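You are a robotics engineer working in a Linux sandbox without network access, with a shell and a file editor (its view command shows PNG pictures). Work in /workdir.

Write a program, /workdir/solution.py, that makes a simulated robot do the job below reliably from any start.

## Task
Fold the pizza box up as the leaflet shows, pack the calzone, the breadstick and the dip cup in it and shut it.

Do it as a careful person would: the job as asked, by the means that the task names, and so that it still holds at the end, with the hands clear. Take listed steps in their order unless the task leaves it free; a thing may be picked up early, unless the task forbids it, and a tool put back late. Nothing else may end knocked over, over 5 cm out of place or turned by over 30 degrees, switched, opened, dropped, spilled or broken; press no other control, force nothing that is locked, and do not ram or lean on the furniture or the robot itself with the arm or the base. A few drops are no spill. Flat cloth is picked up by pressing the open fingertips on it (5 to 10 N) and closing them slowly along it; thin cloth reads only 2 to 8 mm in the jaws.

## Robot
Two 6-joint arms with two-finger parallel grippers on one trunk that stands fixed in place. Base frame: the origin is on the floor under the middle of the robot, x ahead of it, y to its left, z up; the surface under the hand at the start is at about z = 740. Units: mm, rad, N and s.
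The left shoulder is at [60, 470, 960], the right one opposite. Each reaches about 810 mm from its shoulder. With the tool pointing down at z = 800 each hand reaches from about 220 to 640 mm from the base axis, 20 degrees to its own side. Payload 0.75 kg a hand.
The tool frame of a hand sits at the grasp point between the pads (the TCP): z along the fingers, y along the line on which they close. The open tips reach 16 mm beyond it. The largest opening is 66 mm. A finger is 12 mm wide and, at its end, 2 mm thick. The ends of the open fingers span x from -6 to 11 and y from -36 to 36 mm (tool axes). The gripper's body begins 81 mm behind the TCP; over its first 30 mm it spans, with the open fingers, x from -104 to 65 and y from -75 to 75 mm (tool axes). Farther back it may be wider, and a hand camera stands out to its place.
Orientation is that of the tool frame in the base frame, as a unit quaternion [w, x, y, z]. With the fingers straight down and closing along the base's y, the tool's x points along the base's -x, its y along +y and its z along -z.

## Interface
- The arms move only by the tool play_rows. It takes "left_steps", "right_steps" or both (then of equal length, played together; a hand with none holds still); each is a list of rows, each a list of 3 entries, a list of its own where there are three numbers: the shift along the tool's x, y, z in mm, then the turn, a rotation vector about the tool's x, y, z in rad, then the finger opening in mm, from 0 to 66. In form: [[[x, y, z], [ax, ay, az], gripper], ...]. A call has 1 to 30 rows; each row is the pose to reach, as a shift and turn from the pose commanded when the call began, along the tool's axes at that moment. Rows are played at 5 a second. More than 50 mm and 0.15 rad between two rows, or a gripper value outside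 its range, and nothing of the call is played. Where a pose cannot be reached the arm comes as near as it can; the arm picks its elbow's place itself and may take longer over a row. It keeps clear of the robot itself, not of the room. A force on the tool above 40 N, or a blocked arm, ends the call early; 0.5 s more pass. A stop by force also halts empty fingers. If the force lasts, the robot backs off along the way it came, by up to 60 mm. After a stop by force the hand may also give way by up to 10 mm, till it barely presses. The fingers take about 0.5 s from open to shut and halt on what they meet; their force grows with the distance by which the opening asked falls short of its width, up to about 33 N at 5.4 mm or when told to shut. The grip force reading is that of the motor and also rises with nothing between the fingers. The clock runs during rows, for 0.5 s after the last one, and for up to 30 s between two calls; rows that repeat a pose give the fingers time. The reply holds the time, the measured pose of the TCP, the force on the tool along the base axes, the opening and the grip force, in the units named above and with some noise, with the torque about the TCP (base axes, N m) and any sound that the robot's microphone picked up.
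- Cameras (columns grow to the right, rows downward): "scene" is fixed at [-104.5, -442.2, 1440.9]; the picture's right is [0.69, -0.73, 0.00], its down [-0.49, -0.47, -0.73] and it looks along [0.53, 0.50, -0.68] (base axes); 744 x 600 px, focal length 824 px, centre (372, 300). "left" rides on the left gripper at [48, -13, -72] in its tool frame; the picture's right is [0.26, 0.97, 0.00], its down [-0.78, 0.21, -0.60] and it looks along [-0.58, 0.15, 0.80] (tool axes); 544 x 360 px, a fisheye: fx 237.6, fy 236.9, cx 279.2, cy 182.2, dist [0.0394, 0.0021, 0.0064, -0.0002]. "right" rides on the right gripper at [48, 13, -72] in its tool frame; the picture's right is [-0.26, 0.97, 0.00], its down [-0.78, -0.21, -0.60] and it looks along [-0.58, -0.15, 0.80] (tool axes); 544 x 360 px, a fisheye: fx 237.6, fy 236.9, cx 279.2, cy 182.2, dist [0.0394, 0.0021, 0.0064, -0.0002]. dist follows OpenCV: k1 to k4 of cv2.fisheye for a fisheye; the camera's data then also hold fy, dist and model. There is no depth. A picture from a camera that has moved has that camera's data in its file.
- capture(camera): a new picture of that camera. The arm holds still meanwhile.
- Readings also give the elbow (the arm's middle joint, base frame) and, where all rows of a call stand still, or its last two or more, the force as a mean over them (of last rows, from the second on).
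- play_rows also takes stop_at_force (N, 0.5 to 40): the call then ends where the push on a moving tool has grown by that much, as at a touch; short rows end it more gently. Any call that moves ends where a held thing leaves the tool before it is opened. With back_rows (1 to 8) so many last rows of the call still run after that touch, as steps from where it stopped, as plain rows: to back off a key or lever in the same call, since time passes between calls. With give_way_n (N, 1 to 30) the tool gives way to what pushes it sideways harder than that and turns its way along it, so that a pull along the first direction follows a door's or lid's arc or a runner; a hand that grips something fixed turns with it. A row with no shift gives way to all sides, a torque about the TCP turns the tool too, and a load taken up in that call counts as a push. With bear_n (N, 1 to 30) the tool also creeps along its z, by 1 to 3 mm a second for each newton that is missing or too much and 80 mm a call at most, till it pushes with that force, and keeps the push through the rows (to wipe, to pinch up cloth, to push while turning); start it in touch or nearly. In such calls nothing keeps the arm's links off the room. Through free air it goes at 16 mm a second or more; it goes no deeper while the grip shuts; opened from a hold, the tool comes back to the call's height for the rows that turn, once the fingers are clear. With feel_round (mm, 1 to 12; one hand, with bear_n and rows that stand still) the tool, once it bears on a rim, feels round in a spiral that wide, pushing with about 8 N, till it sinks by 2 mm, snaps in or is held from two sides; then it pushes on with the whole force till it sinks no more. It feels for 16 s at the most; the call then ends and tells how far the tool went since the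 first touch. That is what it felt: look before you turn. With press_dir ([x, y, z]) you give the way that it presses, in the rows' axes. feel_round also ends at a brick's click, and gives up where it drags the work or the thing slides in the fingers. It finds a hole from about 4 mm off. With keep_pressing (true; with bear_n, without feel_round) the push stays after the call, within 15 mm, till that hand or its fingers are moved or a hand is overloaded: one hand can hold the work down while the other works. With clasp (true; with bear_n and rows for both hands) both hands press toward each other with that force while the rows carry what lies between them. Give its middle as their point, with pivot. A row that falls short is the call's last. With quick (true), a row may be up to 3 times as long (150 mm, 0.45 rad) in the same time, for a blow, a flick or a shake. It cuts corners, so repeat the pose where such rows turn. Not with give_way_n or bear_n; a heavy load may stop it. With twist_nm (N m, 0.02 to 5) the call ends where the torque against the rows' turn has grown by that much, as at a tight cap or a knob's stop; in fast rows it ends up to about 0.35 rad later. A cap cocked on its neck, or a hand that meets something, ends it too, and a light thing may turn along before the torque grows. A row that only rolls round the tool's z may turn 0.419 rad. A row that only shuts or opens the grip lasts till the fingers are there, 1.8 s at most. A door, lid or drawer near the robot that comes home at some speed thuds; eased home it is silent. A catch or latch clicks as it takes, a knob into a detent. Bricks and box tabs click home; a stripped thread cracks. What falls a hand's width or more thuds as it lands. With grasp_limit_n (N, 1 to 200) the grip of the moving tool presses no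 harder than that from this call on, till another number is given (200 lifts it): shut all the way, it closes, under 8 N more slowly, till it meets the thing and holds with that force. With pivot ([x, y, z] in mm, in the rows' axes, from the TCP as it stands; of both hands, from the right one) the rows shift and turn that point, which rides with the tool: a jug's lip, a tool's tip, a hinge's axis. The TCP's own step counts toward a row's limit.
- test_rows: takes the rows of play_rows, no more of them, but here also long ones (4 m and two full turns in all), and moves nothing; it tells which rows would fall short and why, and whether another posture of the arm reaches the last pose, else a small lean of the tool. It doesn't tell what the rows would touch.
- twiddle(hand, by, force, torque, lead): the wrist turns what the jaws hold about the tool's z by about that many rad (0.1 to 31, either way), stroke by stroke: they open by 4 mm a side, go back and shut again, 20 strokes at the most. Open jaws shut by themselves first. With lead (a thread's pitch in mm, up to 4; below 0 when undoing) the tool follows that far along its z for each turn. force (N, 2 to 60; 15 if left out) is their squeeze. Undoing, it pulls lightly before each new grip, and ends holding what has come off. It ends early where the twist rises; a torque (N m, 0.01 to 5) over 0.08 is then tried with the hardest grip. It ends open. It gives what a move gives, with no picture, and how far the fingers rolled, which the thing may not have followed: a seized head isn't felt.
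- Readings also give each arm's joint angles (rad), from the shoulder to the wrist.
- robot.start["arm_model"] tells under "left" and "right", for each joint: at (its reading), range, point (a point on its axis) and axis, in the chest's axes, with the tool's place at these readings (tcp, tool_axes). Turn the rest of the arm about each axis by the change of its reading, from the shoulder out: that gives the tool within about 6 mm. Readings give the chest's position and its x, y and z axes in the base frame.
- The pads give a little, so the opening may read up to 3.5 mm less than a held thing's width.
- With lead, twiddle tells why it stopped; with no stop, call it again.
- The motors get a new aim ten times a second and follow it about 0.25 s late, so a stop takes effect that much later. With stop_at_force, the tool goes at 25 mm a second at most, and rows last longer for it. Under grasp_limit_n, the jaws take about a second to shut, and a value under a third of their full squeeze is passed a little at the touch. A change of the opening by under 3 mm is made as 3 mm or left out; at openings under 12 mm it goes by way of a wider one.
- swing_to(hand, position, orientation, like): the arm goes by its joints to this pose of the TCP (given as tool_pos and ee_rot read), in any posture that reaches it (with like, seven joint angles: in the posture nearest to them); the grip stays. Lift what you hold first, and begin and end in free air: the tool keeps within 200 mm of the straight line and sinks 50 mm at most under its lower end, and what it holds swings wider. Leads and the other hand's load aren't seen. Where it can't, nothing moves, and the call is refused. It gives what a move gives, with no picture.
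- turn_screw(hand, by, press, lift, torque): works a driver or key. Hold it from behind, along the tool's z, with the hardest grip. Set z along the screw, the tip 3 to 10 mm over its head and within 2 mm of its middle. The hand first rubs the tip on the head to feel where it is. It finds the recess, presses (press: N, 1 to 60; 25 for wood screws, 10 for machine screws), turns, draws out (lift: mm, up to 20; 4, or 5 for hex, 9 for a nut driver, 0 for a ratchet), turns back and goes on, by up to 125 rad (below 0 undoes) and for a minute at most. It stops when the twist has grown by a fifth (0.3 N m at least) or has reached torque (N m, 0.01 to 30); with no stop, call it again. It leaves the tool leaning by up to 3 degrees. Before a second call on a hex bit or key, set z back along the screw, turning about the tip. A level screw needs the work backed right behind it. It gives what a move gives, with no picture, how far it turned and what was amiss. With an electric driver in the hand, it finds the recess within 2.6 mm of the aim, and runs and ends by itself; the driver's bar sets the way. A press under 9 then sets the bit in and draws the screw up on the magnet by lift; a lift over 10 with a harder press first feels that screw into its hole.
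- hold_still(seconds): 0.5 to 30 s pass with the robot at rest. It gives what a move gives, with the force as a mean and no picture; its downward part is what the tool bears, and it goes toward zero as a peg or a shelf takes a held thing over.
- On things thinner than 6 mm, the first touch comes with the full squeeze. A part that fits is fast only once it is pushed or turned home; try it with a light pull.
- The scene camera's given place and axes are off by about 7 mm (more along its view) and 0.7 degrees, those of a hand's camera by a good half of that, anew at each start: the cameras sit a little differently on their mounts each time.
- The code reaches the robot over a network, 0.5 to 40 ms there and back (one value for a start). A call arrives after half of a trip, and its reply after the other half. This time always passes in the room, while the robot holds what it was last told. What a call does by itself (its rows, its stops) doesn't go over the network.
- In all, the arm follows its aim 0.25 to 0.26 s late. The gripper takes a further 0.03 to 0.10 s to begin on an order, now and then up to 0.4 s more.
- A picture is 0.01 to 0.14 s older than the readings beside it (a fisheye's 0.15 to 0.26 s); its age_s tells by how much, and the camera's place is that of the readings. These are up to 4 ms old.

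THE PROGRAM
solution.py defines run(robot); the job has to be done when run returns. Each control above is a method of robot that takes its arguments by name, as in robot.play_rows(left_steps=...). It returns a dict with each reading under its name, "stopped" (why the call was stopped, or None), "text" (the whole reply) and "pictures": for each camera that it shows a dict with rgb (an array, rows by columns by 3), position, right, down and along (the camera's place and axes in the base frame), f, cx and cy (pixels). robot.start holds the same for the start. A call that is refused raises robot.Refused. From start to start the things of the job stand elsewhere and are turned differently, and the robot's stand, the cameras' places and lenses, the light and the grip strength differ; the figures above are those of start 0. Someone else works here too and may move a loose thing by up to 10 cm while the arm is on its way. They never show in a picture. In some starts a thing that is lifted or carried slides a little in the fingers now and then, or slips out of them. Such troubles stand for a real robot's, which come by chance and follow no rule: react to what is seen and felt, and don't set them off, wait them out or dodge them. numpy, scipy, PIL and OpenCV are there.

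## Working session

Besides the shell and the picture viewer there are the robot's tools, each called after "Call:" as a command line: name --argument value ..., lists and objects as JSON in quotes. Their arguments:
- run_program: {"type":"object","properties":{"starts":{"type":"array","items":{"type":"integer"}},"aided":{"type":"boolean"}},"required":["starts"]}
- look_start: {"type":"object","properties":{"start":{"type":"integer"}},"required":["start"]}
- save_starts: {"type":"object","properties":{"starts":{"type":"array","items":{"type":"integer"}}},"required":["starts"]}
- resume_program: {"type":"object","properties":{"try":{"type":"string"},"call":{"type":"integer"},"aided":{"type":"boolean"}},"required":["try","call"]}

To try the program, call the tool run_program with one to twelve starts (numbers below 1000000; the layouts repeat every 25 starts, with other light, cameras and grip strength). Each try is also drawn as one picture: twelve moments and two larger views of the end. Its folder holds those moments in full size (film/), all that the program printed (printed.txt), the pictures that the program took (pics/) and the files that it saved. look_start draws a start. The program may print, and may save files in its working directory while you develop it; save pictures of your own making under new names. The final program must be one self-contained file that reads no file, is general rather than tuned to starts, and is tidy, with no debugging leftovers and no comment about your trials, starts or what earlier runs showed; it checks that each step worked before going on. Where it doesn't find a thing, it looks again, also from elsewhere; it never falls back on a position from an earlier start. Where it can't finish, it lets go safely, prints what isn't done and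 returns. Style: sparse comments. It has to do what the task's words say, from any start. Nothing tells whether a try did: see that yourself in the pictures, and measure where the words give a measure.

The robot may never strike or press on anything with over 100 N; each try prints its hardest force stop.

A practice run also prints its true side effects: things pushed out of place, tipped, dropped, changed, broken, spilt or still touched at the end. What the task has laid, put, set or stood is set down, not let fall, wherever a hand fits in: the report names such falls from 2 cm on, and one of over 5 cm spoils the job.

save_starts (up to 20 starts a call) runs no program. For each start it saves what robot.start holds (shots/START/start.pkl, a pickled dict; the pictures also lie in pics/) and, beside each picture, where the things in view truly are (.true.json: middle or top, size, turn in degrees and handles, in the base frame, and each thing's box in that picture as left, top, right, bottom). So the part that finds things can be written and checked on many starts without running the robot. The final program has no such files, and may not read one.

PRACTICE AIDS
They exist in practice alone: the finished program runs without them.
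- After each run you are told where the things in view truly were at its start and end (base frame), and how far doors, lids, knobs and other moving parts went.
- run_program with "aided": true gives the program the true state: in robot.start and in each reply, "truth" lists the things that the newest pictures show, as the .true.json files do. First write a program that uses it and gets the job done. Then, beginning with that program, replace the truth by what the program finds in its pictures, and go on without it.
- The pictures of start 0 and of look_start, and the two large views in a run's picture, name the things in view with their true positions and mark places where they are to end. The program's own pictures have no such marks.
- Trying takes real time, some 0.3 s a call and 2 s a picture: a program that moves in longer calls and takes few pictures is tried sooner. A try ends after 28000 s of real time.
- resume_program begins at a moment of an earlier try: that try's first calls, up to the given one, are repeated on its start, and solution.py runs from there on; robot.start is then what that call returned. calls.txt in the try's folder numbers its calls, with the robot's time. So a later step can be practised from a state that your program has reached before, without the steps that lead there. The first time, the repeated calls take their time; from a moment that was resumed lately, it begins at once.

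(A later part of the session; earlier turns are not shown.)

```bash
cd /workdir && cat src/view.py src/eyes.py
```

```text
def each(frames, points):
    return np.einsum("nij,nj->ni", frames[:, :3, :3], points) + frames[:, :3, 3]


def sample(image, pixels):
    pixels = np.clip(pixels, -9, 9999).astype(np.float32)
    return cv2.remap(image, pixels[..., 0], pixels[..., 1], cv2.INTER_LINEAR)


def spread(shift, yaw, height=1.0, tilt=0.25, creases={}):
    """How far the box may be from where it is thought to be, in the terms of Box.varied."""
    return np.array([shift, shift, height, tilt, tilt, yaw] + [creases.get(name, 0) for name in CREASES], float)


class View:
    """A hand camera's picture. Green minus blue tells card from table, in shade as well as in light."""

    def __init__(self, picture, arm, other):
        self.lens, self.arm, self.q = picture, arm, arm.q
        self.read = pose(picture["position"], np.column_stack([picture[key] for key in ("right", "down", "along")]))
        self.camera = self.placed(arm.offset, arm.mount)
        red, green, blue = cv2.split(cv2.GaussianBlur(picture["rgb"].astype(np.float32), (0, 0), 0.7))
        self.yellow, self.red, self.bright = green - blue, red - green, red
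        self.open = self.unhidden(other).astype(np.float32)
        self.clear = self.open * (red > 40)
        tan = (self.yellow > 42) & (self.red < 0.9 * self.yellow) & (self.clear > 0)
        self.level = np.median(self.yellow[tan]) if tan.any() else 60.0
        reddish = np.clip(self.red - 0.85 * self.yellow - 4, 0, None)
        self.card = np.clip((self.yellow - 2 * reddish - 10) / (self.level - 10), 0, 1.1).astype(np.float32)
        self.vote = np.clip(3 * self.card - 1.8, -1, 1) * self.clear

    def placed(self, offset, mount):
        """The camera's true pose, given the errors of the joint readings and of its mount."""
        tool = self.arm.chain.tool
        return tool(self.q + offset) @ inv(tool(self.q)) @ self.read @ pose(mount[:3], turn(mount[3:]))

    def project(self, points):
        p = (points - self.camera[:3, 3]) @ self.camera[:3, :3]
        off = np.hypot(p[..., 0], p[..., 1]) + 1e-9
        angle = np.minimum(np.arctan2(off, p[..., 2]), 1.9)
        scale = angle * np.polyval([*self.lens["dist"][::-1], 1], angle ** 2) / off
        return p[..., :2] * scale[..., None] * [self.lens["f"], self.lens["fy"]] + [self.lens["cx"], self.lens["cy"]]

    def on_plane(self, pixels, height):
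        """The points at a height that the pixels show."""
        p = (pixels - [self.lens["cx"], self.lens["cy"]]) / [self.lens["f"], self.lens["fy"]]
        off = angle = np.linalg.norm(p, axis=-1, keepdims=True) + 1e-9
        for _ in range(6):
            angle = off / np.polyval([*self.lens["dist"][::-1], 1], angle ** 2)
        rays = np.concatenate([p / off * np.sin(angle), np.cos(angle)], -1) @ self.camera[:3, :3].T
        return self.camera[:3, 3] + rays * (height - self.camera[2, 3]) / np.minimum(rays[..., 2:], -0.01)

    def unhidden(self, other):
        """Where neither the lens's rim nor the own fingers nor the other arm are in the way."""
        mask = np.zeros(self.bright.shape, np.uint8)
        cv2.circle(mask, (int(self.lens["cx"]), int(self.lens["cy"])), int(1.1 * self.lens["f"]), 1, -1)
        s = np.linspace(-3, 85, 30)
        for side in (-1, 1):
            edges = [np.column_stack([x, side * (self.arm.width / 2 + y), 16 - s])
                     for x in (-6 - 0.4 * s, 11 + 0.24 * s) for y in (0.05 * s - 2, 5 + 0.5 * s)]
            outline = self.project(apply(self.arm.at, np.vstack(edges)))
            cv2.fillConvexPoly(mask, cv2.convexHull(outline.astype(np.int32)), 0)
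        centres, radii = other.balls(other.q + other.offset, other.width)
        sizes = 1.15 * self.lens["f"] * (radii + 4) / np.linalg.norm(centres - self.camera[:3, 3], axis=1)
        for pixel, size in zip(self.project(centres).astype(int).tolist(), sizes):
            cv2.circle(mask, pixel, int(size), 0, -1)
        return mask

    def silhouette(self, box, shrink=1):
        pixels = ((self.project(each(box.rim_frames(), RIM)) + 0.5) / shrink - 0.5) * 8
        mask = np.zeros(np.array(self.vote.shape) // shrink, np.uint8)
        for outline in np.split(pixels.astype(np.int32), np.flatnonzero(np.diff(RIM_PANEL)) + 1):
            cv2.fillPoly(mask, [outline], 1, shift=3)
        return mask

    def search(self, box, sigma, earlier=None, rounds=10, crowd=120):
        """The variation of the box, or of its earlier shape, whose silhouette covers the most card and the least else."""
        vote = cv2.resize(self.vote, np.array(self.vote.shape[::-1]) // 2, interpolation=cv2.INTER_AREA)
        random, free = np.random.default_rng(0), sigma > 3
        undone = np.r_[np.zeros(6), [(earlier or box).angles[name] - box.angles[name] for name in CREASES]] * free
        best, width = np.outer([0, 0.5, 1], undone), sigma * free
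        for _ in range(rounds):
            tries = np.vstack([best, best[random.integers(len(best), size=crowd)] + width * random.normal(size=(crowd, len(sigma)))])
            score = [np.sum(vote * self.silhouette(box.varied(x), 2)) - 2 * np.sum((x[free] / sigma[free]) ** 2) for x in tries]
            best = tries[np.argsort(score)[::-1][:8]]
            width = 0.4 * width + 0.4 * best.std(0)
        return best[0]

    def edges(self, box, radius):
        """Points of the box's outline: where on the blank, where seen, the outward direction, and whether found."""
        frames, flat = box.rim_frames(), RIM + RIM_STEP / 2
        outward = np.cross(RIM_STEP, Z)
        eye = np.einsum("nji,nj->ni", frames[:, :3, :3], self.camera[:3, 3] - each(frames, flat))
        flat[:, 2] -= CARD / 2 * np.sign(np.sum(eye * outward, 1) * eye[:, 2])
        pixels = self.project(each(frames, flat))
        along = self.project(each(frames, flat + 0.01 * RIM_STEP)) - pixels
        along /= np.linalg.norm(along, axis=1)[:, None] + 1e-12
        normal = along[:, ::-1] * [-1, 1] * np.sign(eye[:, 2:])
        s = np.arange(-radius - 3, radius + 3.1, 0.5)
        line = pixels[:, None] + normal[:, None] * s[:, None]
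        mask = self.silhouette(box).astype(np.float32)
        around = pixels[:, None] + normal[:, None] * np.array([-3, 2.5, 5])[:, None]
        shown = np.all(np.abs(sample(mask, around) - [1, 0, 0]) < 0.1, 1) & np.all(sample(self.clear, around) > 0.99, 1)
        card = np.mean([sample(self.card, line + k * along[:, None]) for k in (-1.5, 0, 1.5)], 0)
        clear = sample(self.clear, line) > 0.99
        slope = card[:, 4:-8] - card[:, 8:-4]
        fitting = (card[:, :-12] > 0.65) & (card[:, 12:] < 0.55) & clear[:, :-12] & clear[:, 12:]
        score = slope * fitting * np.exp(-0.5 * (s[6:-6] / radius) ** 2)
        i, k = np.arange(len(flat)), np.clip(score.argmax(1), 1, score.shape[1] - 2)
        a, b, c = slope[i, k - 1], slope[i, k], slope[i, k + 1]
        offset = s[6:-6][k] + 0.5 * np.clip(0.5 * (a - c) / np.minimum(a - 2 * b + c, -1e-6), -1, 1)
        return flat, pixels + normal * offset[:, None], normal, shown, shown & (score[i, k] > 0.12)

    def fit(self, box, sigma, x=None, radii=(9, 6, 4, 3, 3)):
        """Fit the box's outline to the picture's edges."""
        x = np.zeros(len(sigma)) if x is None else x
        free = np.diag(sigma)[sigma > 0]
        for radius in radii:
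            flat, seen, normal, shown, found = self.edges(box.varied(x), radius)

            def miss(x):
                return np.sum((self.project(each(box.varied(x).rim_frames(), flat)) - seen) * normal, 1)[found]

            for _ in range(2):
                error = miss(x)
                J = np.array([(miss(x + 1e-3 * d) - error) * 1e3 for d in free])
                weight = (radius / 3) ** -2 / (1 + (error * 3 / radius) ** 2) ** 2
                information = J * weight @ J.T + np.eye(len(free))
                x = x - np.linalg.solve(information, J * weight @ error + x[sigma > 0] / sigma[sigma > 0]) @ free
        votes = self.vote[self.silhouette(box.varied(x)) > 0]
        return Fit(box.varied(x), np.sum(np.abs(miss(x)) < 2), shown.sum(), np.sum(votes < -0.9) / (np.sum(votes != 0) + 500),
                   free.T @ np.linalg.inv(information) @ free)


class Fit:
    """A fitted box, the outline points that agree among those in view, and the part of it that shows no card."""

    def __init__(self, box, hits, shown, stray, covariance):
        self.box, self.hits, self.shown, self.stray, self.covariance = box, hits, shown, stray, covariance
        self.share = hits / max(shown, 1)
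GROUND = np.insert(np.mgrid[140:800:8, -450:760:8].transpose(1, 2, 0), 2, TABLE, 2).astype(float)
READING_ERRORS = np.tile([0.025, 0.02, 0.02, 0.05, 0.05, 0.05, 5, 5, 5, 0.008, 0.008, 0.008], 2)
SURVEY = [(0, 0, 350, 0), (90, -110, 250, 60), (90, 110, 300, 130), (-110, 120, 230, 180),
          (-120, -20, 330, 240), (-60, -130, 240, 300), (20, 30, 200, 200)]
BOARD = 10
FOOD = {"dip cup": ((54, 54), (-26, 46)), "calzone": ((86, 48), (-30, -27)), "breadstick": ((103, 28), (40, 0))}
Item = namedtuple("Item", "foot heading size misfit")


class Eyes(Rig):
    """Keeps track of the box and of the table around it, through the hand cameras."""

    def __init__(self, robot):
        super().__init__(robot)
        self.bare = np.full(GROUND.shape[:2], 0.6)
        self.edge, self.things = 0, np.empty((0, 3))
        self.fixed, self.card_yellow, self.seen = {}, 60, None

    def snap(self, arm):
        return View(self.robot.capture(camera=arm.name)["pictures"][arm.name], arm, self.other(arm))

    def view(self, arm, points, eye, roll=None):
        """A picture of the points from near the given place, past the fingers."""
        target, home = points.mean(0), unit((arm.chain.shoulder - eye) * [1, 1, 0])
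        other = self.other(arm)
        centres, radii = other.balls(other.aim, other.step.width)
        ways = []
        for pull in (0, 50, 100, 170, 250):
            at = eye + home * pull
            rays, to_arm = points - at, centres - at
            rays /= np.linalg.norm(rays, axis=1)[:, None]
            unhidden = np.all(np.sum(to_arm ** 2, 1) - (rays @ to_arm.T) ** 2 > radii ** 2, 1)
            for spin in range(0, 360, 20):
                for aside in (0, -22, 22):
                    R = axes(target - at, Y) @ turn(Z * rad(spin)) @ turn(X * rad(aside)) @ turn(Y * rad(11))
                    x, y, z = (rays @ R).T
                    seen = np.mean(unhidden & (np.abs(deg(np.arctan2(-x, z)) - 11) < 18) & (np.abs(y) < 0.8))
                    twist = gap(pose(R=R), arm.step.T)[1] / 12 if roll is None else abs((spin - roll + 180) % 360 - 180) / 60
                    ways.append((pull / 250 + abs(aside) / 200 + twist - seen, Step(pose(at - R @ arm.eye, R), 66)))
        step = self.choose(arm, ways, lambda step: [step], beside=None if np.any(other.step.push) else NOTHING)
        if step is None:
            raise Stuck(f"the {arm.name} arm finds no place to look from")
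        self.travel(arm, step)
        return self.snap(arm)

    def map_table(self, view):
        """Note where the table is bare, and from that its front edge and the things on it."""
        pale = (view.clear > 0) & (view.bright > 90) & (view.yellow < 25) & (view.red < 25)
        if pale.sum() < 500:
            return
        tint = np.median(view.yellow[pale]) + np.interp(view.bright, [80, 170], [20, 13])
        table = (view.yellow < tint) & (view.red < tint + 6) & (view.bright > 48)
        shown = view.open * (1 - cv2.dilate(view.silhouette(self.box), np.ones((11, 11), np.uint8)))
        pixels = view.project(GROUND)
        steep = np.linalg.norm(GROUND - view.camera[:3, 3], axis=2) < 2.1 * (view.camera[2, 3] - TABLE)
        self.bare += 0.4 * steep * (sample(shown, pixels) > 0.99) * (sample(table.astype(np.float32), pixels) - self.bare)
        ahead = np.abs(GROUND[0, :, 1] - 150) < 300
        self.edge = GROUND[np.argmin(np.cumsum(np.mean(self.bare[:, ahead] - 0.55, 1))), 0, 0] + 4
        taken = cv2.morphologyEx((self.bare < 0.3).astype(np.uint8), cv2.MORPH_OPEN, np.ones((4, 4), np.uint8))
        taken[GROUND[..., 0] < self.edge + 20] = 0
        heights = np.minimum(10 * cv2.distanceTransform(taken, cv2.DIST_L2, 3) - 8, 28)[taken > 0]
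        self.things = GROUND[taken > 0]
        self.loose = np.column_stack([self.things[:, :2], TABLE + heights, np.full(len(heights), 7)])[::2]

    def find_blank(self, view, guess, shift, yaw):
        box = guess.varied(view.search(guess, spread(shift, yaw), rounds=12, crowd=150))
        fit = view.fit(box, spread(25, 8, 25, 6), radii=(24, 18, 12, 8, 5, 3, 3))
        return fit if fit.hits > 40 and fit.share > 0.8 else None

    def adjust(self, sights):
        """Solve for the blank's place and the errors of both arms' readings; returns the worst misfit."""
        def misfits(x):
            place, rows = pose([x[0], x[1], TABLE], turn(Z * x[2])), []
            for view, fit in sights:
                errors = x[3:].reshape(2, 12)[int(view.arm is self.right)]
                D = inv(place) @ view.placed(errors[:6], errors[6:]) @ inv(view.camera) @ fit.box.place
                noise = np.linalg.cholesky(0.3 * fit.covariance[:6, :6] + np.diag([0.6, 0.6, 0.6, 0.12, 0.12, 0.12]) ** 2)
                rows.append(np.linalg.solve(noise, np.r_[D[:3, 3], deg(turn_of(D[:3, :3]))]))
            return np.array(rows)

        first = sights[-1][1].box
        x = least_squares(lambda x: np.r_[misfits(x).ravel(), x[3:] / READING_ERRORS],
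                          np.r_[first.place[:2, 3], rad(first.yaw), 0 * READING_ERRORS], x_scale=np.r_[9, 9, 0.03, READING_ERRORS]).x
        self.box = Box(pose([x[0], x[1], TABLE], turn(Z * x[2])))
        for arm, errors in zip((self.left, self.right), x[3:].reshape(2, 12)):
            arm.correct(errors[:6], errors[6:])
        return np.linalg.norm(misfits(x), axis=1).max()

    def calibrate(self):
        """Find the flat blank, and learn from many views of it where the hands truly are."""
        self.box = Box(pose([400, 100, TABLE]))
        for _ in range(3):
            sights = []
            for arm in (self.left, self.right):
                self.park(self.other(arm))
                for dx, dy, height, roll in SURVEY:
                    points = apply(self.box.place, RIM[::6])
                    points = points[np.argsort(np.linalg.norm(points - arm.chain.shoulder, axis=1))[:70]]
                    out = (points.mean(0) - arm.chain.shoulder) * [1, 1, 0]
                    above = arm.chain.shoulder * [1, 1, 0] + out * min(1, 450 / np.linalg.norm(out))
                    view = self.view(arm, points, above + [dx, dy, TABLE + height], roll)
                    fit = self.find_blank(view, self.box, 25, 6) or self.find_blank(view, self.box, 90, 30)
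                    if fit:
                        sights.append((view, fit))
                        misfit = self.adjust(sights)
            if min(sum(view.arm is arm for view, _ in sights) for arm in (self.left, self.right)) >= 5 and misfit < 7:
                for view, _ in sights:
                    view.camera = view.placed(view.arm.offset, view.arm.mount)
                    self.map_table(view)
                self.card_yellow = np.median([view.level for view, _ in sights if view.arm is self.right])
                return
        raise Stuck("the flat box is not found")

    def track(self, view, creases={}, shift=4, yaw=1.5):
        """Fit the box to a picture; creases tells by how much those just worked on may be off."""
        creases = {name: 2.5 for name, angle in self.box.angles.items() if abs(angle) > 5} | creases
        sigma = spread(shift, yaw, creases={name: off for name, off in creases.items() if name not in self.fixed})
        return view.fit(self.box, sigma, view.search(self.box, sigma, self.seen, crowd=110 + 2 * shift) if sigma.max() > 5 else None)

    def glance(self, arm):
        """Check the box's place from where the hand is."""
        view = self.snap(arm)
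        fit = self.track(view)
        if fit.share < 0.7 and fit.shown > 15 or fit.stray > 0.18:
            self.inspect(arm)
        elif fit.hits > 25:
            self.box = Box(fit.box.on_table().place, self.box.angles)

    def inspect(self, arm, creases={}, eye=None):
        """Look at the box, above all at the named creases, and from elsewhere if that leaves doubt."""
        names = [name for name in creases if creases[name] > 10] or ["base"]
        points = np.vstack([apply(self.box.frame(name), PANELS[name].rim[::2]) for name in names])
        if creases:
            points = np.vstack([points, apply(self.box.place, PANELS["base"].rim[::8])])
        x, y, z = apply(inv(self.box.place), points).mean(0)
        x, y, z = eye or (0.4 * x if names[0].endswith("wing") else 90 if x < -20 else -120, 0.8 * y, z + 270)
        fits = []
        for eye, enough, reach in (((x, y, z), 0.88, 60), ((-x, y - 40, z + 50), 0.8, 60),
                                   ((x / 5, y + 70, z + 110), 0.75, 120), ((x, y - 90, z + 130), 0.7, 120)):
            view = self.view(arm, points, apply(self.box.place, eye))
            for shift, yaw in ((8, 3.5), (reach, reach / 3)):
                fit = self.track(view, creases, shift, yaw)
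                if fit.hits > 35 and fit.stray < 0.18:
                    fits.append((fit.share, fit.box, view))
                share, box, source = max(fits, key=lambda found: found[0], default=(0, None, None))
                if share > enough:
                    self.seen = self.box = box.on_table()
                    self.map_table(source)
                    return
        raise Stuck("the box is not recognised")

    def footing(self, view, pixels):
        """The height of what a thing with this outline lies on: the box's floor, the board or the table."""
        if np.abs(apply(inv(self.box.place), view.on_plane(pixels.mean(0), TABLE + 15))[:2]).max() < 85:
            return TABLE + CARD
        inside = cv2.fillConvexPoly(np.ones(view.red.shape, np.uint8), pixels.astype(np.int32), 0)
        ring = (np.abs(cv2.distanceTransform(inside, cv2.DIST_L2, 3) - 7) < 3) & (view.open > 0)
        return TABLE + BOARD * (np.mean(view.red[ring] > 0.35 * self.card_yellow) > 0.4)

    def find_food(self, view, foot=None):
        """The calzone, the breadstick and the cup, as far as the picture shows them whole."""
        found = {}
        lid = (view.red > 0.4 * self.card_yellow + 3.5 * np.maximum(view.yellow - 4, 0)) & (view.bright > 110)
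        crust = (view.yellow > 1.17 * self.card_yellow) & (view.yellow + view.red > 2.05 * self.card_yellow)
        for mask, height in ((lid, 25), (crust, 9)):
            mask = cv2.morphologyEx(mask.astype(np.uint8), cv2.MORPH_CLOSE, np.ones((3, 3), np.uint8))
            mask = cv2.morphologyEx(mask, cv2.MORPH_OPEN, np.ones((5, 5), np.uint8))
            for contour in cv2.findContours(mask, cv2.RETR_EXTERNAL, cv2.CHAIN_APPROX_NONE)[0]:
                pixels = cv2.convexHull(contour)[:, 0].astype(float)
                if len(pixels) < 6 or sample(view.open, pixels[None]).min() < 0.5:
                    continue
                level = foot or self.footing(view, pixels)
                outline = view.on_plane(pixels, level + height)[:, :2].astype(np.float32)
                m = cv2.moments(outline)
                heading = 0.5 * np.arctan2(2 * m["mu11"], m["mu20"] - m["mu02"])
                R = turn(Z * heading)[:2, :2]
                low, high = (outline @ R).min(0), (outline @ R).max(0)
                middle = cv2.minEnclosingCircle(outline)[0] if height == 25 else R @ (low + high) / 2
                for name, (size, _) in FOOD.items():
                    misfit = np.abs(((high - low) / size - 1) * [1, 0.6]).max()
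                    if (name == "dip cup") == (height == 25) and misfit < (found[name].misfit if name in found else 0.18):
                        found[name] = Item(np.r_[middle, level], deg(heading), np.array(size), misfit)
        return found
```

```bash
cd /workdir && sed -n 1,330p src/ops.py
```

```text
FRONT_SPOTS = [(0, (0, -70)), (0.1, (0, -115)), (0.2, (0, -170)), (0.3, (55, -175)), (0.3, (-55, -175))]
FLOOR_SPOTS = [(0, (0, -25)), (0.2, (0, -10))]
WALL_SPOTS = [(0, (0, -114)), (0.3, (0, -108))]
BACK_SPOTS = [(0, (0, 20)), (0.3, (0, 40)), (0.6, (0, 60))]
WING_SPOTS = [(0, (0, 35)), (0.2, (0, 5)), (0.4, (0, -25))]
DRAG_SPOTS = {"left": [(0, "lid", (0, 200)), (0.2, "lid", (0, 245)), (0.3, "base", (0, 45)), (0.4, "base", (40, 45))],
              "right": [(0, "base", (0, -40)), (0.1, "front", (0, -115)), (0.2, "inner", (0, -175)),
                        (0.3, "inner", (-55, -175)), (0.4, "near front ear", (-112, -118))],
              "alone": [(0, "base", (0, 45)), (0.2, "base", (0, 20)), (0.4, "lid", (0, 170))]}
DOUBLE_WALL, FRONT_EARS = ["front", "top", "inner"], ["near front ear", "far front ear"]
FRONT_WAYS = [(lean / 60 - across / 100, (across, lean, side)) for across in (0, -15, -30) for lean in (0, 8, 16, 22, 28) for side in (1, -1)]


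def crease_torque(name, angle):
    if not name.endswith("side"):
        return PANELS[name].length * 1.1
    splaying_ears = 250 * np.clip((angle - 130) / 12, 0, 1)
    return PANELS[name].length * (1.1 + 0.016 * max(angle, 0)) + splaying_ears


def springback(angle):
    """Where a crease comes to rest after it was bent so far."""
    return 0.55 * angle - 6


def leans(headings, tilts):
    return [(tilt, heading, leaning(heading, tilt, roll))
            for tilt in tilts for heading in headings for roll in ((0, 90, 180, 270) if tilt else (0,))]


class Pinch:
    """Poses in which one finger stands just inside a crease while the other bears on the panel's edge."""

    def __init__(self, box, name, across, lean, side):
        panel = PANELS[name]
        self.span, self.depth, self.side = panel.span, 8, side
        self.wide = min(66, self.span + self.depth + 9)
        self.out = box.place[:3, :3] @ panel.out
        self.foot = apply(box.place, panel.point(across, -self.depth, 1.5 + 6 * abs(np.sin(rad(lean)))))
        self.upright = turn(self.out * rad(lean)) @ axes(-Z, -side * self.out)

    def step(self, tilt, width, press=0, z=0, order=None, share=0, shove=0):
        R = turn(cross(self.out, Z) * rad(tilt)) @ self.upright
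        step = finger(self.foot + Z * z, R, width, self.side, -Z * press - self.out * shove, order)
        step.point = step.point - Y * self.side * width * share
        return step

    def heights(self, arm):
        """Of the inner and the outer fingertip."""
        return apply(arm.at, TIP + np.outer([1, -1], Y * self.side * arm.width / 2))[:, 2]


class Hands(Eyes):
    """The pieces of handwork. Each plans a way, looks from above its start, and then acts."""

    def plan(self, arm, ways, steps_of, what, touch=(), beside=None):
        way = self.choose(arm, ways, steps_of, touch, beside)
        if way is None:
            raise Stuck(f"the {arm.name} arm finds no way to {what}")
        return way

    def plan_held(self, arm, ways, steps_of, what, touch, spots, later=()):
        """Plan a piece of work, and have the other hand hold the box down clear of it."""
        other = self.other(arm)
        self.let_go(arm)
        way = self.choose(arm, ways, steps_of, touch) if np.any(other.step.push) else None
        if way is None:
            way = self.plan(arm, ways, steps_of, what, touch, NOTHING)
            self.hold(other, spots, self.swept(arm, steps_of(way)), later)
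        return way

    def approach(self, arm, steps_of, way):
        """Go to a way's first step; returns its steps for the box as it is seen from there."""
        thought = self.box.place
        self.travel(arm, steps_of(way)[0])
        self.glance(arm)
        shift, angle = gap(thought, self.box.place)
        if shift > 15 or angle > 0.1:
            raise Again("the box has moved")
        steps = steps_of(way)
        if gap(arm.step.T, steps[0].T)[0] > 30:
            self.travel(arm, steps[0])
        return steps

    def swept(self, arm, steps):
        balls = [arm.balls(arm.chain.solve(step.T), step.width) for step in steps]
        return [np.concatenate(part) for part in zip(*balls)]

    def expect(self, angles):
        self.box = self.box.bent(angles)

    def let_go(self, arm):
        if np.any(arm.step.push):
            self.go(arm, arm.step.moved(), arm.step.moved(Z * 45 - 45 * arm.step.T[:3, 2]))

    def take_card(self, arm, force):
        self.grip(arm, 0, grasp_limit_n=force)
        if not 0.8 < arm.width < 6:
            raise Again("the fingers missed the card")

    def lean_axes(self, tilt, lean, side):
        """Jaws along the box, the wrist tilted toward its front and leaning toward its near side."""
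        return self.box.place[:3, :3] @ turn(X * rad(tilt)) @ turn(-Y * rad(lean)) @ axes(-Z, side * Y)

    def press_ways(self, arm, spots):
        toward = -90 * arm.chain.sign + self.box.yaw
        return [(cost + abs(heading - toward) / 150 + abs(tilt - 44) / 60, (spot, R))
                for cost, spot in spots for tilt, heading, R in leans(toward + np.arange(-45, 46, 15), (20, 32, 44, 50))]

    def hold(self, arm, spots, beside, later=(), touch=(), force=20):
        def steps(way):
            step = corner(apply(self.box.place, [*way[0], 2]), way[1], 6)
            return [step.moved(Z * 40 - 55 * way[1][:, 2]), step] + [Step(step.T, 6, box=box) for box in later]

        self.let_go(arm)
        way = self.plan(arm, self.press_ways(arm, spots), steps, "hold the box", touch, beside)
        above, step, *_ = self.approach(arm, steps, way)
        self.go(arm, above, step.moved(Z * (22 if touch else 10)))
        self.go(arm, step, step.moved(push=-Z * force), pace=5)

    def drag(self, goal, arms, press=11):
        """Slide the box toward a place with the fingertips; it takes both hands to turn it."""
        def steps(way):
            first, last = (corner(apply(place, [*way[0], 2]), way[1], 6) for place in (self.box.place, goal))
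            first.box, last.box = self.box, Box(goal, self.box.angles)
            return [first.moved(Z * 70), first, last, last.moved(Z * 70)]

        ways, beside = {}, NOTHING
        for arm in (self.right, self.left):
            self.let_go(arm)
        for arm in arms:
            spots = [(cost, spot) for cost, name, spot in DRAG_SPOTS[arm.name if len(arms) == 2 else "alone"]
                     if apply(self.box.frame(name), [*spot, 0])[2] < TABLE + 3 and apply(self.box.place, [*spot, 0])[0] > self.edge + 15]
            ways[arm] = self.plan(arm, self.press_ways(arm, spots), steps, "slide the box", beside=beside)
            beside = self.swept(arm, steps(ways[arm])[1:2])
        if len(arms) == 2:
            self.travel(arms[0], steps(ways[arms[0]])[0])
        else:
            self.park(self.other(arms[0]))
        self.approach(arms[-1], steps, ways[arms[-1]])
        start, down = self.box.place, {arm: steps(ways[arm])[1] for arm in arms}
        self.do({arm: arm.line([down[arm].moved(Z * 8)]) for arm in arms})
        self.do({arm: arm.line([down[arm], down[arm].moved(push=-Z * press)], 4) for arm in arms})
        n = int(max(gap(down[arm].T, steps(ways[arm])[2].T)[0] for arm in arms) / 8) + 2
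        paths = {}
        for arm in arms:
            points = [apply(blend(start, goal, s), [*ways[arm][0], 0]) for s in np.linspace(0, 1, n)]
            push = press * (0.55 * unit(points[-1] - points[0] + 1e-6) - Z)
            paths[arm] = [down[arm].moved(p - points[0], push=push) for p in points]
        self.do(paths)
        self.box = Box(goal, self.box.angles)
        self.do({arm: arm.line([arm.step.moved(), arm.step.moved(Z * 70)]) for arm in arms})

    def level(self, arm, pinch):
        """Set both fingertips down and return the tilt at which both bear."""
        at, wide = pinch.step, pinch.wide
        self.go(arm, at(2, wide, z=70), at(2, wide, z=15), at(2, wide, z=5))
        self.go(arm, at(2, wide), at(2, wide, 12), pace=10)
        pinch.foot[2] = pinch.heights(arm)[0]
        low = -2.5
        if (pinch.foot + pinch.out * wide)[0] > self.edge + 12:
            self.go(arm, at(-7, wide, 12, z=3, share=1), angle=0.04)
            low = np.clip(deg((pinch.heights(arm)[1] - pinch.foot[2]) / wide) + 0.2, -3.7, -1.2)
        self.go(arm, at(low, wide, 14, share=0.4), angle=0.03)
        return low

    def pinch(self, arm, name, middle, top):
        """Bend a flat panel to the given angle with one hand, in stages: grip it, tilt the hand, let go."""
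        def steps(way):
            pinch = Pinch(self.box, name, *way)
            at, wide = pinch.step, pinch.wide
            return [at(0, wide, z=70), at(0, wide), at(26, wide), at(52, wide - 17), at(48, 10)]

        self.let_go(arm)
        ways = [(abs(shift) / 150 + abs(lean) / 25, (middle + shift, lean, side))
                for shift in (0, 25, -25, 50 * (middle == 0)) for lean in (0, -7, 7, -14, 14) for side in (1, -1)]
        way = self.plan(arm, ways, steps, f"lift the {name}", [name], NOTHING)
        self.make_room(arm, steps(way))
        self.approach(arm, steps, way)
        pinch = Pinch(self.box, name, *way)
        try:
            low = self.level(arm, pinch)
            for _ in range(5):
                if self.bite(arm, pinch, name, low) >= top:
                    break
        finally:
            out = [pinch.step(0, pinch.wide, z=1), pinch.step(0, pinch.wide, z=75)]
            if not self.play({arm: arm.line(out)}):
                self.go(arm, *out)

    def bite(self, arm, pinch, name, low, press=18):
        """One stage of the pinch; returns about how far the panel was bent."""
        def at(tilt, width, share=0):
            return pinch.step(tilt, width, press, order=0, share=share, shove=5)

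        rest = self.box.angles[name]
        raised, flat = rest > 22, low if rest < 20 else 0
        tilt = 48 if raised else 52 if rest > 6 else 24
        width = pinch.depth + pinch.span * np.cos(rad(rest)) - 1
        self.do({arm: [at(flat, width, 0.3)] * 6}, grasp_limit_n=7)
        if raised:
            self.do({arm: [at(flat, arm.width, 0.15)] * 3}, grasp_limit_n=14)
        elif arm.width < width - 12:
            raise Again("the finger slid over the edge")
        width, peak = arm.width, rest + tilt + 5
        self.expect({name: springback(peak)})
        path = [at(flat, width, 0.15), at(6, width - 1), at(tilt, max(width - tilt / 8, 8))]
        self.do({arm: path[:1] + arm.line(path, angle=0.12)}, grasp_limit_n=14)
        if raised and arm.width < 26:
            peak, tilt = 120, 0
            self.expect({name: springback(peak)})
        self.go(arm, pinch.step(tilt / 2, arm.width, 10, order=0, shove=3), angle=0.12)
        self.do({arm: [pinch.step(tilt / 2, arm.width + 4, 10)]})
        self.go(arm, pinch.step(flat, pinch.wide, 12 * (peak < 120), share=0.2), angle=0.12, pace=12)
        return peak

    def make_room(self, arm, steps):
        other = self.other(arm)
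        if self.apart(self.swept(arm, steps), other.balls(other.aim, other.step.width)) < 10:
            self.let_go(other)
            self.park(other)

    def sweep(self, arm, name, top, middle, overlap, spots):
        """Push a standing panel over to the given angle with the shut fingers."""
        first, panel = self.box.angles[name], PANELS[name]
        last = max(first, springback(top)) - 8

        def at(way, angle, load=0):
            across, R = way
            drop = overlap * (1 - np.sin(rad(min(angle, 90))))
            radius = panel.span - np.interp(angle, [100, 140], [overlap, 7])
            return against(self.box.bent({name: angle}), name, across, radius, R, 0, load * crease_torque(name, angle), drop)

        def steps(way):
            start, end = beside(at(way, first), name, 10), beside(at(way, last), name, 10)
            return [start.moved(Z * 65), start, *[at(way, a) for a in np.linspace(first, top, 4)[1:]], end, end.moved(Z * 65)]

        stiff = name.endswith("side")
        ways = [(shift / 200 + tilt / 120, (middle + shift, R)) for shift in ((0, 30, 55) if stiff else (0,))
                for tilt, _, R in leans(self.box.yaw + np.arange(0, 360, 30), (0, 15, 28, 40))]
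        way = self.plan_held(arm, ways, steps, f"fold the {name}", [name], spots)
        above, start, *_, end, away = self.approach(arm, steps, way)
        angles = np.linspace(first, 142 if stiff else top, int((top - first) / 20) + 2)
        path = [start, at(way, first)] + [at(way, a, min(1, 0.4 + (a - first) / 40)) for a in angles]
        self.go(arm, above, start, pace=15)
        self.expect({name: springback(top)} | {ear: -38 for ear in CREASES if PANELS[ear].parent == name})
        self.do({arm: arm.line(path, 10) + path[-1:] * 2})
        load, angle = 1, 0
        for _ in range(10 * stiff):
            reach = apply(inv(self.box.place) @ arm.at, arm.step.point) - panel.hinge
            before, angle = angle, deg(np.arctan2(reach[2], reach @ panel.out)) + 2
            if angle > top or angle > 157 and angle - before < 1.5:
                break
            load += np.clip((30 - np.linalg.norm(arm.force)) / 40, -0.3, 0.3 if angle - before < 5 or not before else 0)
            self.do({arm: [at(way, angle + 3, load)] * 4})
        self.go(arm, *[at(way, a, load=0.3) for a in np.linspace(top, last, 5)[1:-1]], end, away, pace=20)

    def turn_ear(self, arm, name, top=168):
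        """Take an ear by its upper edge and turn it in, well past square."""
        wall = PANELS[name].parent
        first, upright = self.box.angles[name], self.box.angles[wall]

        def at(way, angle, side=min(upright, 80), width=0, lead=0):
            sign, lean = way
            bent = self.box.bent({name: angle, wall: side})
            spot = apply(bent.frame(name), PANELS[name].point(125 * PANELS[wall].out[0], 36, CARD / 2))
            normal = bent.bent({name: angle + lead}).frame(name)[:3, 2]
            away = unit((spot - arm.chain.shoulder) * [1, 1, 0])
            step = finger(spot, axes(away * np.tan(rad(lean)) - Z, sign * normal), width)
            step.box = bent
            return step

        def steps(way):
            start, end = at(way, first, upright, 26), at(way, 86, 88, 16)
            return [start.moved(Z * 45), start, *[at(way, a) for a in np.linspace(first, top, 6)[1:]], end, end.moved(Z * 45)]

        ways = [(lean / 20, (sign, lean)) for sign in (1, -1) for lean in (0, 4, 8, 12)]
        way = self.plan_held(arm, ways, steps, f"turn the {name} in", [name, wall], FRONT_SPOTS)
        above, start, *_, end, away = self.approach(arm, steps, way)
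        self.go(arm, above, start, pace=15)
        self.take_card(arm, 22)
        path = [at(way, a, lead=np.interp(a - first, [0, 30], [0, 8])) for a in np.linspace(first, top, 12)]
        self.expect({name: 86})
        self.go(arm, *path, *[at(way, a, s) for a, s in ((140, 80), (112, 83), (86, 88))], angle=0.14)
        self.do({arm: [end] * 2 + arm.line([end, away])})

    def take_wall(self, arm, name, beside):
        """Grip a side wall from above."""
        def steps(way):
            across, lean, sign = way
            spot = apply(self.box.frame(name), PANELS[name].point(across, 26, CARD / 2))
            step = finger(spot, self.box.place[:3, :3] @ turn(-X * rad(lean)) @ axes(-Z, sign * X), 24)
            return [step.moved(Z * 60), step]

        ways = [((across + 10) / 100 + lean / 100, (across, lean, sign))
                for across in (-10, 10) for lean in (0, 15, 30, 42) for sign in (1, -1)]
        self.let_go(arm)
        self.go(arm, *self.approach(arm, steps, self.plan(arm, ways, steps, f"grip the {name}", [name], beside)), pace=15)
        self.take_card(arm, 25)

    def raise_front(self, arm):
        """While the other hand lifts the box a little, get under the front panels and push them upright."""
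        other = self.other(arm)

        def under(way, reach):
            across, lean, side = way
            return corner(apply(self.box.place, [across, reach - 198.7, 6]), self.lean_axes(44, lean, side), 0)

        def at(way, angle, clear=0, load=0):
            across, lean, side = way
            bent = self.box.bent({"front": angle, "top": 6 * load, "inner": 6 * load})
            step = against(bent, "inner", across, 30, self.lean_axes(45 - angle / 6, lean, side))
            return step.moved(-clear * bent.place[:3, 1], push=bent.frame("inner")[:3, 2] * load * 1.5)

        def steps(way):
            start, end = under(way, -16), at(way, 45, 15)
            return [start.moved(Z * 60), start, at(way, 45), at(way, 89, load=1), end, end.moved(Z * 50)]

        self.let_go(arm)
        way = self.plan(arm, FRONT_WAYS, steps, "raise the front wall", DOUBLE_WALL, NOTHING)
        self.take_wall(other, "near side", self.swept(arm, steps(way)))
        above, start, _, _, end, away = self.approach(arm, steps, way)
        self.go(arm, above, start, pace=15)
        held = other.step
        self.go(other, held.moved(Z * 30), pace=10)
        self.go(arm, under(way, 12), pace=8)
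        self.do({other: other.line([held, held.moved(push=-Z * 12)], 8), arm: arm.line([at(way, 20)], 8)})
        self.expect({"front": 38, "top": 10})
        self.go(arm, *[at(way, a, load=2 if a < 40 else 1) for a in np.linspace(30, 89, 5)], pace=12)
        self.go(arm, at(way, 70, load=0.4), at(way, 55), end, away, pace=20)
```

```bash
cd /workdir && sed -n 330,600p src/ops.py
```

```text
        self.go(arm, at(way, 70, load=0.4), at(way, 55), end, away, pace=20)
        self.do({other: [held] + [held.moved(width=24)] * 2 + other.line([held.moved(Z * 60, 24)])[1:]})

    def crease_top(self, arm):
        """Bend the wall's top crease well past square; only then will the tabs sink into their slots."""
        other, forward = self.other(arm), -self.box.place[:3, 1]

        def at(way, angle, load=0):
            across, lean, side = way
            bent = self.box.bent({"front": 0, "top": angle, "inner": 8 * load})
            return against(bent, "inner", across, 24, self.lean_axes(47, lean, side), 0, 140 * load)

        def steps(way):
            start = at(way, 45).moved(45 * forward + Z * 8)
            return [start.moved(Z * 60), start, at(way, 45), at(way, 80, 1), at(way, 114, 1)]

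        self.let_go(arm)
        self.let_go(other)
        way = self.plan(arm, FRONT_WAYS, steps, "crease the wall's top", DOUBLE_WALL, NOTHING)
        self.make_room(arm, steps(way))
        above, start, under, *path = self.approach(arm, steps, way)
        self.go(arm, above, start, under, pace=15)
        self.hold(other, WALL_SPOTS, self.swept(arm, [under, *path]), [path[-1].box], ["front", "top"], 25)
        self.expect({"front": 14, "top": 54})
        self.go(arm, *[at(way, a, 1) for a in (60, 75, 90, 102, 114)], at(way, 90, 0.5), at(way, 60), under, pace=8)
        self.let_go(other)
        self.go(arm, start, above)

    def roll(self, arm):
        """Roll the inner wall over with one finger while the other backs the front wall, then squeeze it down."""
        front, top, inner = (self.box.angles[name] for name in DOUBLE_WALL)

        def at(way, angles, tilt, width, radius, force=0, clear=0):
            across, lean, side, _ = way
            bent = self.box.bent(dict(zip(DOUBLE_WALL, angles)))
            F = bent.frame("inner")
            spot = apply(F, PANELS["inner"].point(across, radius, -1 - clear))
            step = finger(spot, self.lean_axes(tilt, np.interp(tilt, [12, 40], [lean, 0]), side), width, side, F[:3, 2] * force)
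            step.box = bent
            return step

        def backed(way, angles, low, force):
            tip = at(way, angles, 0, 0, 36)
            wall = apply(tip.box.frame("front"), PANELS["front"].point(way[0], low, -2))
            _, y, z = (apply(tip.T, tip.point) - wall) @ self.box.place[:3, :3]
            tilt = min(np.arctan2(z, y), rad(way[3]))
            return at(way, angles, deg(tilt), min(66, z / np.sin(tilt) if z > y else np.hypot(y, z)), 36, force)

        def steps(way):
            astride = at(way, (89, 92, 88), 0, 12, 40).moved(self.box.place[:3, 1] * 7, 30)
            ending = [at(way, (88, 92, 66), -6, 24, 44), astride, astride.moved(Z * 70)]
            if front > 78:
                return ending[::-1] + ending[1:]
            start = at(way, (front, top, inner), 45, 50, 36, clear=18)
            rising = [(wall, low, max(heading - wall - inner, top - 10)) for wall, low, heading in
                      ((35, 34, 105), (45, 34, 130), (60, 38, 136), (75, 40, 140), (86, 42, 150))]
            path = [backed(way, (wall, fold, inner), low, 1.5) for wall, low, fold in rising]
            path += [backed(way, (86, *angles), low, force) for angles, low, force in (((76, 8), 40, 2), ((90, 18), 38, 5), ((90, 30), 35, 4))
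                     if sum(angles) > rising[-1][2] + inner or angles[1] == 30]
            return [start.moved(Z * 50), start, *path, at(way, (88, 92, 48), 4, 36, 40), *ending]

        other = self.other(arm)
        ways = [(cost + (55 - steepest) / 20, (*way, steepest)) for cost, way in FRONT_WAYS for steepest in (55, 50, 45)]
        way = self.plan_held(arm, ways, steps, "roll the inner wall over", DOUBLE_WALL + FRONT_EARS, BACK_SPOTS)
        *path, low, astride, away = self.approach(arm, steps, way)
        if front > 78:
            self.go(arm, *path, pace=10)
            low = at(way, (89, 90, 88), -4, 12, 44)
        else:
            self.expect({"front": 50, "top": 55})
            self.go(arm, *path[:-1], pace=10, grasp_limit_n=200)
            self.do({arm: [path[-1].moved(width=0, push=-Z * 5)] * 4}, grasp_limit_n=9)
            self.go(arm, low.moved(width=0, push=-Z * 4), pace=5)
            self.expect({name: 88 for name in DOUBLE_WALL})
        self.do({arm: [low.moved(width=0)] * 4, other: [other.step.moved(push=-Z * 13)]}, grasp_limit_n=200)
        tilts = ((6, 6), (12, 6), (0, 0), (-6, -10), (0, -10))
        self.go(arm, *[at(way, (89, 90, 88), tilt, 12, 42).moved(width=0, push=Z * pull) for tilt, pull in tilts], angle=0.06)
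        self.do({arm: [arm.step.moved(width=arm.width + 5)]})
        self.go(arm, astride, away)
        self.let_go(other)

    def press_front(self, arm, across, force, tilts, later=()):
        """Press on the front wall's top; returns the way back."""
        def steps(R):
            step = corner(apply(self.box.place, [across, -88, 54]), R, 30)
            return [step.moved(Z * 25 - 50 * R[:, 2]), step] + [Step(step.T, 30, box=box) for box in later]

        ways = [(abs(tilt - tilts[0]) / 60, leaning(self.box.yaw - 90, tilt, roll)) for tilt in tilts for roll in (0, 180)]
        way = self.plan(arm, ways, steps, "press the front wall", DOUBLE_WALL, NOTHING)
        self.make_room(arm, steps(way))
        above, step, *_ = self.approach(arm, steps, way)
        self.go(arm, above, step.moved(Z * 8))
        self.go(arm, step, step.moved(push=-Z * force), pace=5)
        return [step.moved(), step.moved(Z * 6 - 40 * way[:, 2]), above]

    def lift_lid(self, arm):
        """Lift the lid by a wing, close to the back wall so that the wall's crease is the one that gives."""
        def at(way, back, width=0):
            lean, sign = way
            bent = self.box.bent({"back": back, "near wing": 90})
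            spot = apply(bent.frame("near wing"), PANELS["near wing"].point(207, 24, CARD / 2))
            step = finger(spot, bent.place[:3, :3] @ turn(X * rad(back - lean)) @ axes(-Z, sign * X), width)
            step.box = bent
            return step

        def steps(way):
            start, end = at(way, self.box.angles["back"], 22), at(way, 22, 22)
            return [start.moved(Z * 55), start, at(way, 55), end, end.moved(-55 * end.T[:3, 2])]

        ways = [(abs(lean - 25) / 50, (lean, sign)) for lean in (15, 25, 35) for sign in (1, -1)]
        way = self.plan_held(arm, ways, steps, "lift the lid", ["near wing"], FLOOR_SPOTS)
        above, start, _, end, away = self.approach(arm, steps, way)
        self.go(arm, above, start, pace=15)
        self.take_card(arm, 25)
        self.expect({"back": 11})
        self.go(arm, *[at(way, a) for a in (10, 20, 30, 42, 55, 42, 30, 22)], pace=12)
        self.do({arm: [end] * 2 + arm.line([end, away])})

    def raise_back(self, arm):
        """From behind, push the back wall upright and the lid over far enough to break its crease."""
        first, bent = self.box.angles["back"], self.box.angles["lid"]

        def at(way, back, lid=bent, clear=0):
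            heading, side = way
            step = against(self.box.bent({"back": back, "lid": lid}), "lid", 0, 152, leaning(self.box.yaw + heading, 46, 90 * side))
            return step.moved(clear * self.box.place[:3, 1])

        def steps(way):
            start, end = at(way, first, clear=35), at(way, 37, 11, 35)
            return [start.moved(Z * 70), start, at(way, first), at(way, 55), at(way, 90), at(way, 90, 32), end, end.moved(Z * 70)]

        ways = [((heading - 90) / 60, (heading, side)) for heading in (90, 105, 120) for side in (1, -1)]
        way = self.plan_held(arm, ways, steps, "raise the back wall", ["flap", "lid"], FLOOR_SPOTS, [self.box.bent({"back": 90, "lid": 32})])
        above, start, *_, end, away = self.approach(arm, steps, way)
        self.go(arm, above, start, pace=15)
        path = [at(way, a) for a in np.linspace(first, 90, 7)] + [at(way, 90, a) for a in (12, 24, 36)]
        self.expect({"back": 36, "lid": 10})
        self.go(arm, *path, *[at(way, b, l) for b, l in ((78, 28), (66, 22), (54, 16), (42, 11))], pace=15)
        self.go(arm, end, away)

    def put_in(self, arm, name, food):
        """Carry a thing to its place in the box and set it down."""
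        (_, width), slot = FOOD[name]
        wide = min(66, width + 12)
        self.loose = np.array([(*(item.foot + s * turn(Z * rad(item.heading))[:, 0] + Z * 10), item.size[1] / 2)
                               for other, item in food.items() if other != name
                               for s in np.linspace(-0.5, 0.5, 5) * (item.size[0] - item.size[1])]).reshape(-1, 4)

        def steps(way):
            heading, spin, tilt, cant, roll = way
            R = leaning(heading + food[name].heading, tilt)
            R = turn(cross(R[:, 1], Z) * rad(cant)) @ R @ turn(Z * rad(roll))
            rise = Z * (2.5 + 6 * np.sin(rad(tilt)) + wide / 2 * np.sin(rad(abs(cant))))
            take = finger(food[name].foot + rise, R, wide)
            put = finger(apply(self.box.place, [*slot, CARD]) + rise, turn(Z * rad(self.box.yaw + spin - heading - food[name].heading)) @ R, wide - 4)
            high = [step.moved(Z * (TABLE + 62 - foot)) for step, foot in ((take, food[name].foot[2]), (put, TABLE + CARD))]
            return [take.moved(Z * 25 - 45 * R[:, 2]), take, *high, put, put.moved(Z * 45 - 30 * put.T[:3, 2])]

        round_one = name == "dip cup"
        ways = [(tilt / 80 + abs(cant) / 20 + abs(spin + 90) / 200, (heading, spin, tilt, cant, roll))
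                for heading in range(0, 360, 20 if round_one else 180) for spin in ((-90, -105, -120) if round_one else (-90,))
                for tilt in range(0, 46, 6) for cant in ((0,) if round_one else (0, 4, -4, 8, -8)) for roll in (0, 180)]
        way = self.plan(arm, ways, steps, f"pack the {name}")
        self.travel(arm, steps(way)[0])
        seen = self.find_food(self.snap(arm), food[name].foot[2]).get(name)
        if seen is None or np.linalg.norm((seen.foot - food[name].foot)[:2]) > 12:
            raise Again(f"the {name} has moved")
        across = steps(way)[1].T[:3, 1] * [1, 1, 0]
        food[name] = food[name]._replace(foot=food[name].foot + across * (across @ (seen.foot - food[name].foot)))
        above, take, lifted, over, put, away = steps(way)
        self.go(arm, above, take.moved(Z * 15), pace=20)
        self.go(arm, take, pace=6)
        self.grip(arm, 0, 4, grasp_limit_n=4)
        if not width - 12 < arm.width < width + 6:
            raise Again(f"the {name} is not in the fingers")
        self.go(arm, *[step.moved(width=0) for step in (lifted, over, put.moved(Z * 12))], pace=18)
        self.go(arm, put.moved(width=0), pace=4)
        if arm.width < width - 14:
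            raise Again(f"the {name} slipped out")
        self.grip(arm, put.width)
        self.go(arm, put.moved(Z * 25), away, pace=15, grasp_limit_n=200)

    def shut(self):
        """The left hand brings the lid over and backs the box; the right tucks the flap in and presses the lid home."""
        L, R = self.left, self.right
        back, lid, flap = (self.box.angles[name] for name in ("back", "lid", "flap"))

        def behind(side, back, lid, radius, clear=0, force=0):
            bent = self.box.bent({"back": back, "lid": lid})
            F = bent.frame("lid")
            step = finger(apply(F, PANELS["lid"].point(0, radius, -clear)), self.lean_axes(-42, 0, side), 64, -side, F[:3, 2] * force)
            step.box = bent
            return step

        def backing(side, lid, force=3, shove=0):
            step = behind(side, 90, lid, 47 / np.sin(rad(lid)) + 1.5 / np.tan(rad(lid)), 0, force)
            step.push = step.push - shove * self.box.place[:3, 1]
            return step

        def over(side):
            keys = [(back, lid, 160, 30, 0), (back + 8, lid, 155, 6, 0), (70, lid + 4, 125, 2, 1), (89, lid + 10, 75, 2, 2),
                    (90, 35, 58, 1, 3), (90, 50, 54, 1, 3)]
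            return [behind(side, np.clip(b, back, 90), np.clip(l, lid, 60), *rest) for b, l, *rest in keys] + [backing(side, 62)]

        def tucking(side, lid, flap, clear=0, force=0):
            bent = self.box.bent({"back": 90, "lid": lid, "flap": flap})
            F = bent.frame("flap")
            step = finger(apply(F, PANELS["flap"].point(0, 22, -clear - 1)), self.lean_axes(45, 0, side), 0, push=F[:3, 2] * force)
            step.box = bent
            return step

        def tuck(side):
            return [tucking(side, 61, flap, 45), tucking(side, 61, flap, 4), tucking(side, 63, 85, 0, 2), tucking(side, 63, 114, 0, 3),
                    tucking(side, 69, 114, 0, 3), tucking(side, 75, 114, 0, 3), tucking(side, 80, 112, 0, 3)]

        sides, touch = [(0, 1), (0, -1)], ["lid", "flap", "back", "top", "inner", "front"]
        left = self.plan(L, sides, over, "bring the lid over", touch, NOTHING)
        right = self.plan(R, sides, tuck, "tuck the flap in", touch, self.swept(L, over(left)[-1:]))
        away = self.press_front(R, 0, 12, (40, 30, 48, 20), [over(left)[-1].box])
        start, *path = over(left)
        self.travel(L, start)
        self.go(L, *path, pace=12)
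        self.box = path[-1].box
        self.go(R, *away, away[-1].moved(-30 * self.box.place[:3, 1]))
        start, *path = tuck(right)
        self.travel(R, start)
        for step in path:
            self.do({R: R.line([step], 8), L: L.line([backing(left, step.box.angles["lid"] + 1, 4, 2)], 2)})
        self.go(L, backing(left, 83, 7, 2), pace=5)
        self.go(R, R.step.moved(-25 * self.box.place[:3, 1] + Z * 10))
        self.go(L, backing(left, 87, 7), pace=4)
        self.expect({"back": 89, "lid": 90, "flap": 90})
        self.go(R, R.step.moved(Z * 35))
        self.press_lid()

    def press_lid(self):
        """Press the lid's front down flush with the walls, and take both hands away."""
        def steps(side):
            top = corner(apply(self.box.place, [0, -62, 54]), self.lean_axes(40, 0, side), 0)
            return [top.moved(Z * (25 + 3 * max(0, 178 - self.box.angles["back"] - self.box.angles["lid"]))), top]

        L, R = self.left, self.right
        turned = [(gap(steps(side)[0].T, R.step.T)[1], side) for side in (1, -1)]
        above, top = steps(self.plan(R, turned, steps, "press the lid", list(PANELS)))
        self.travel(R, above)
        self.go(R, top, top.moved(push=-Z * 2), pace=5)
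        self.expect({"back": 89, "lid": 91, "flap": 90})
        if np.any(L.step.push):
            self.go(L, L.step.moved(), *[L.step.moved(Z * z + 15 * self.box.place[:3, 1]) for z in (15, 70)])
        self.go(R, top, top.moved(Z * 30), top.moved(Z * 90 - 100 * self.box.place[:3, 1]), pace=8)
```

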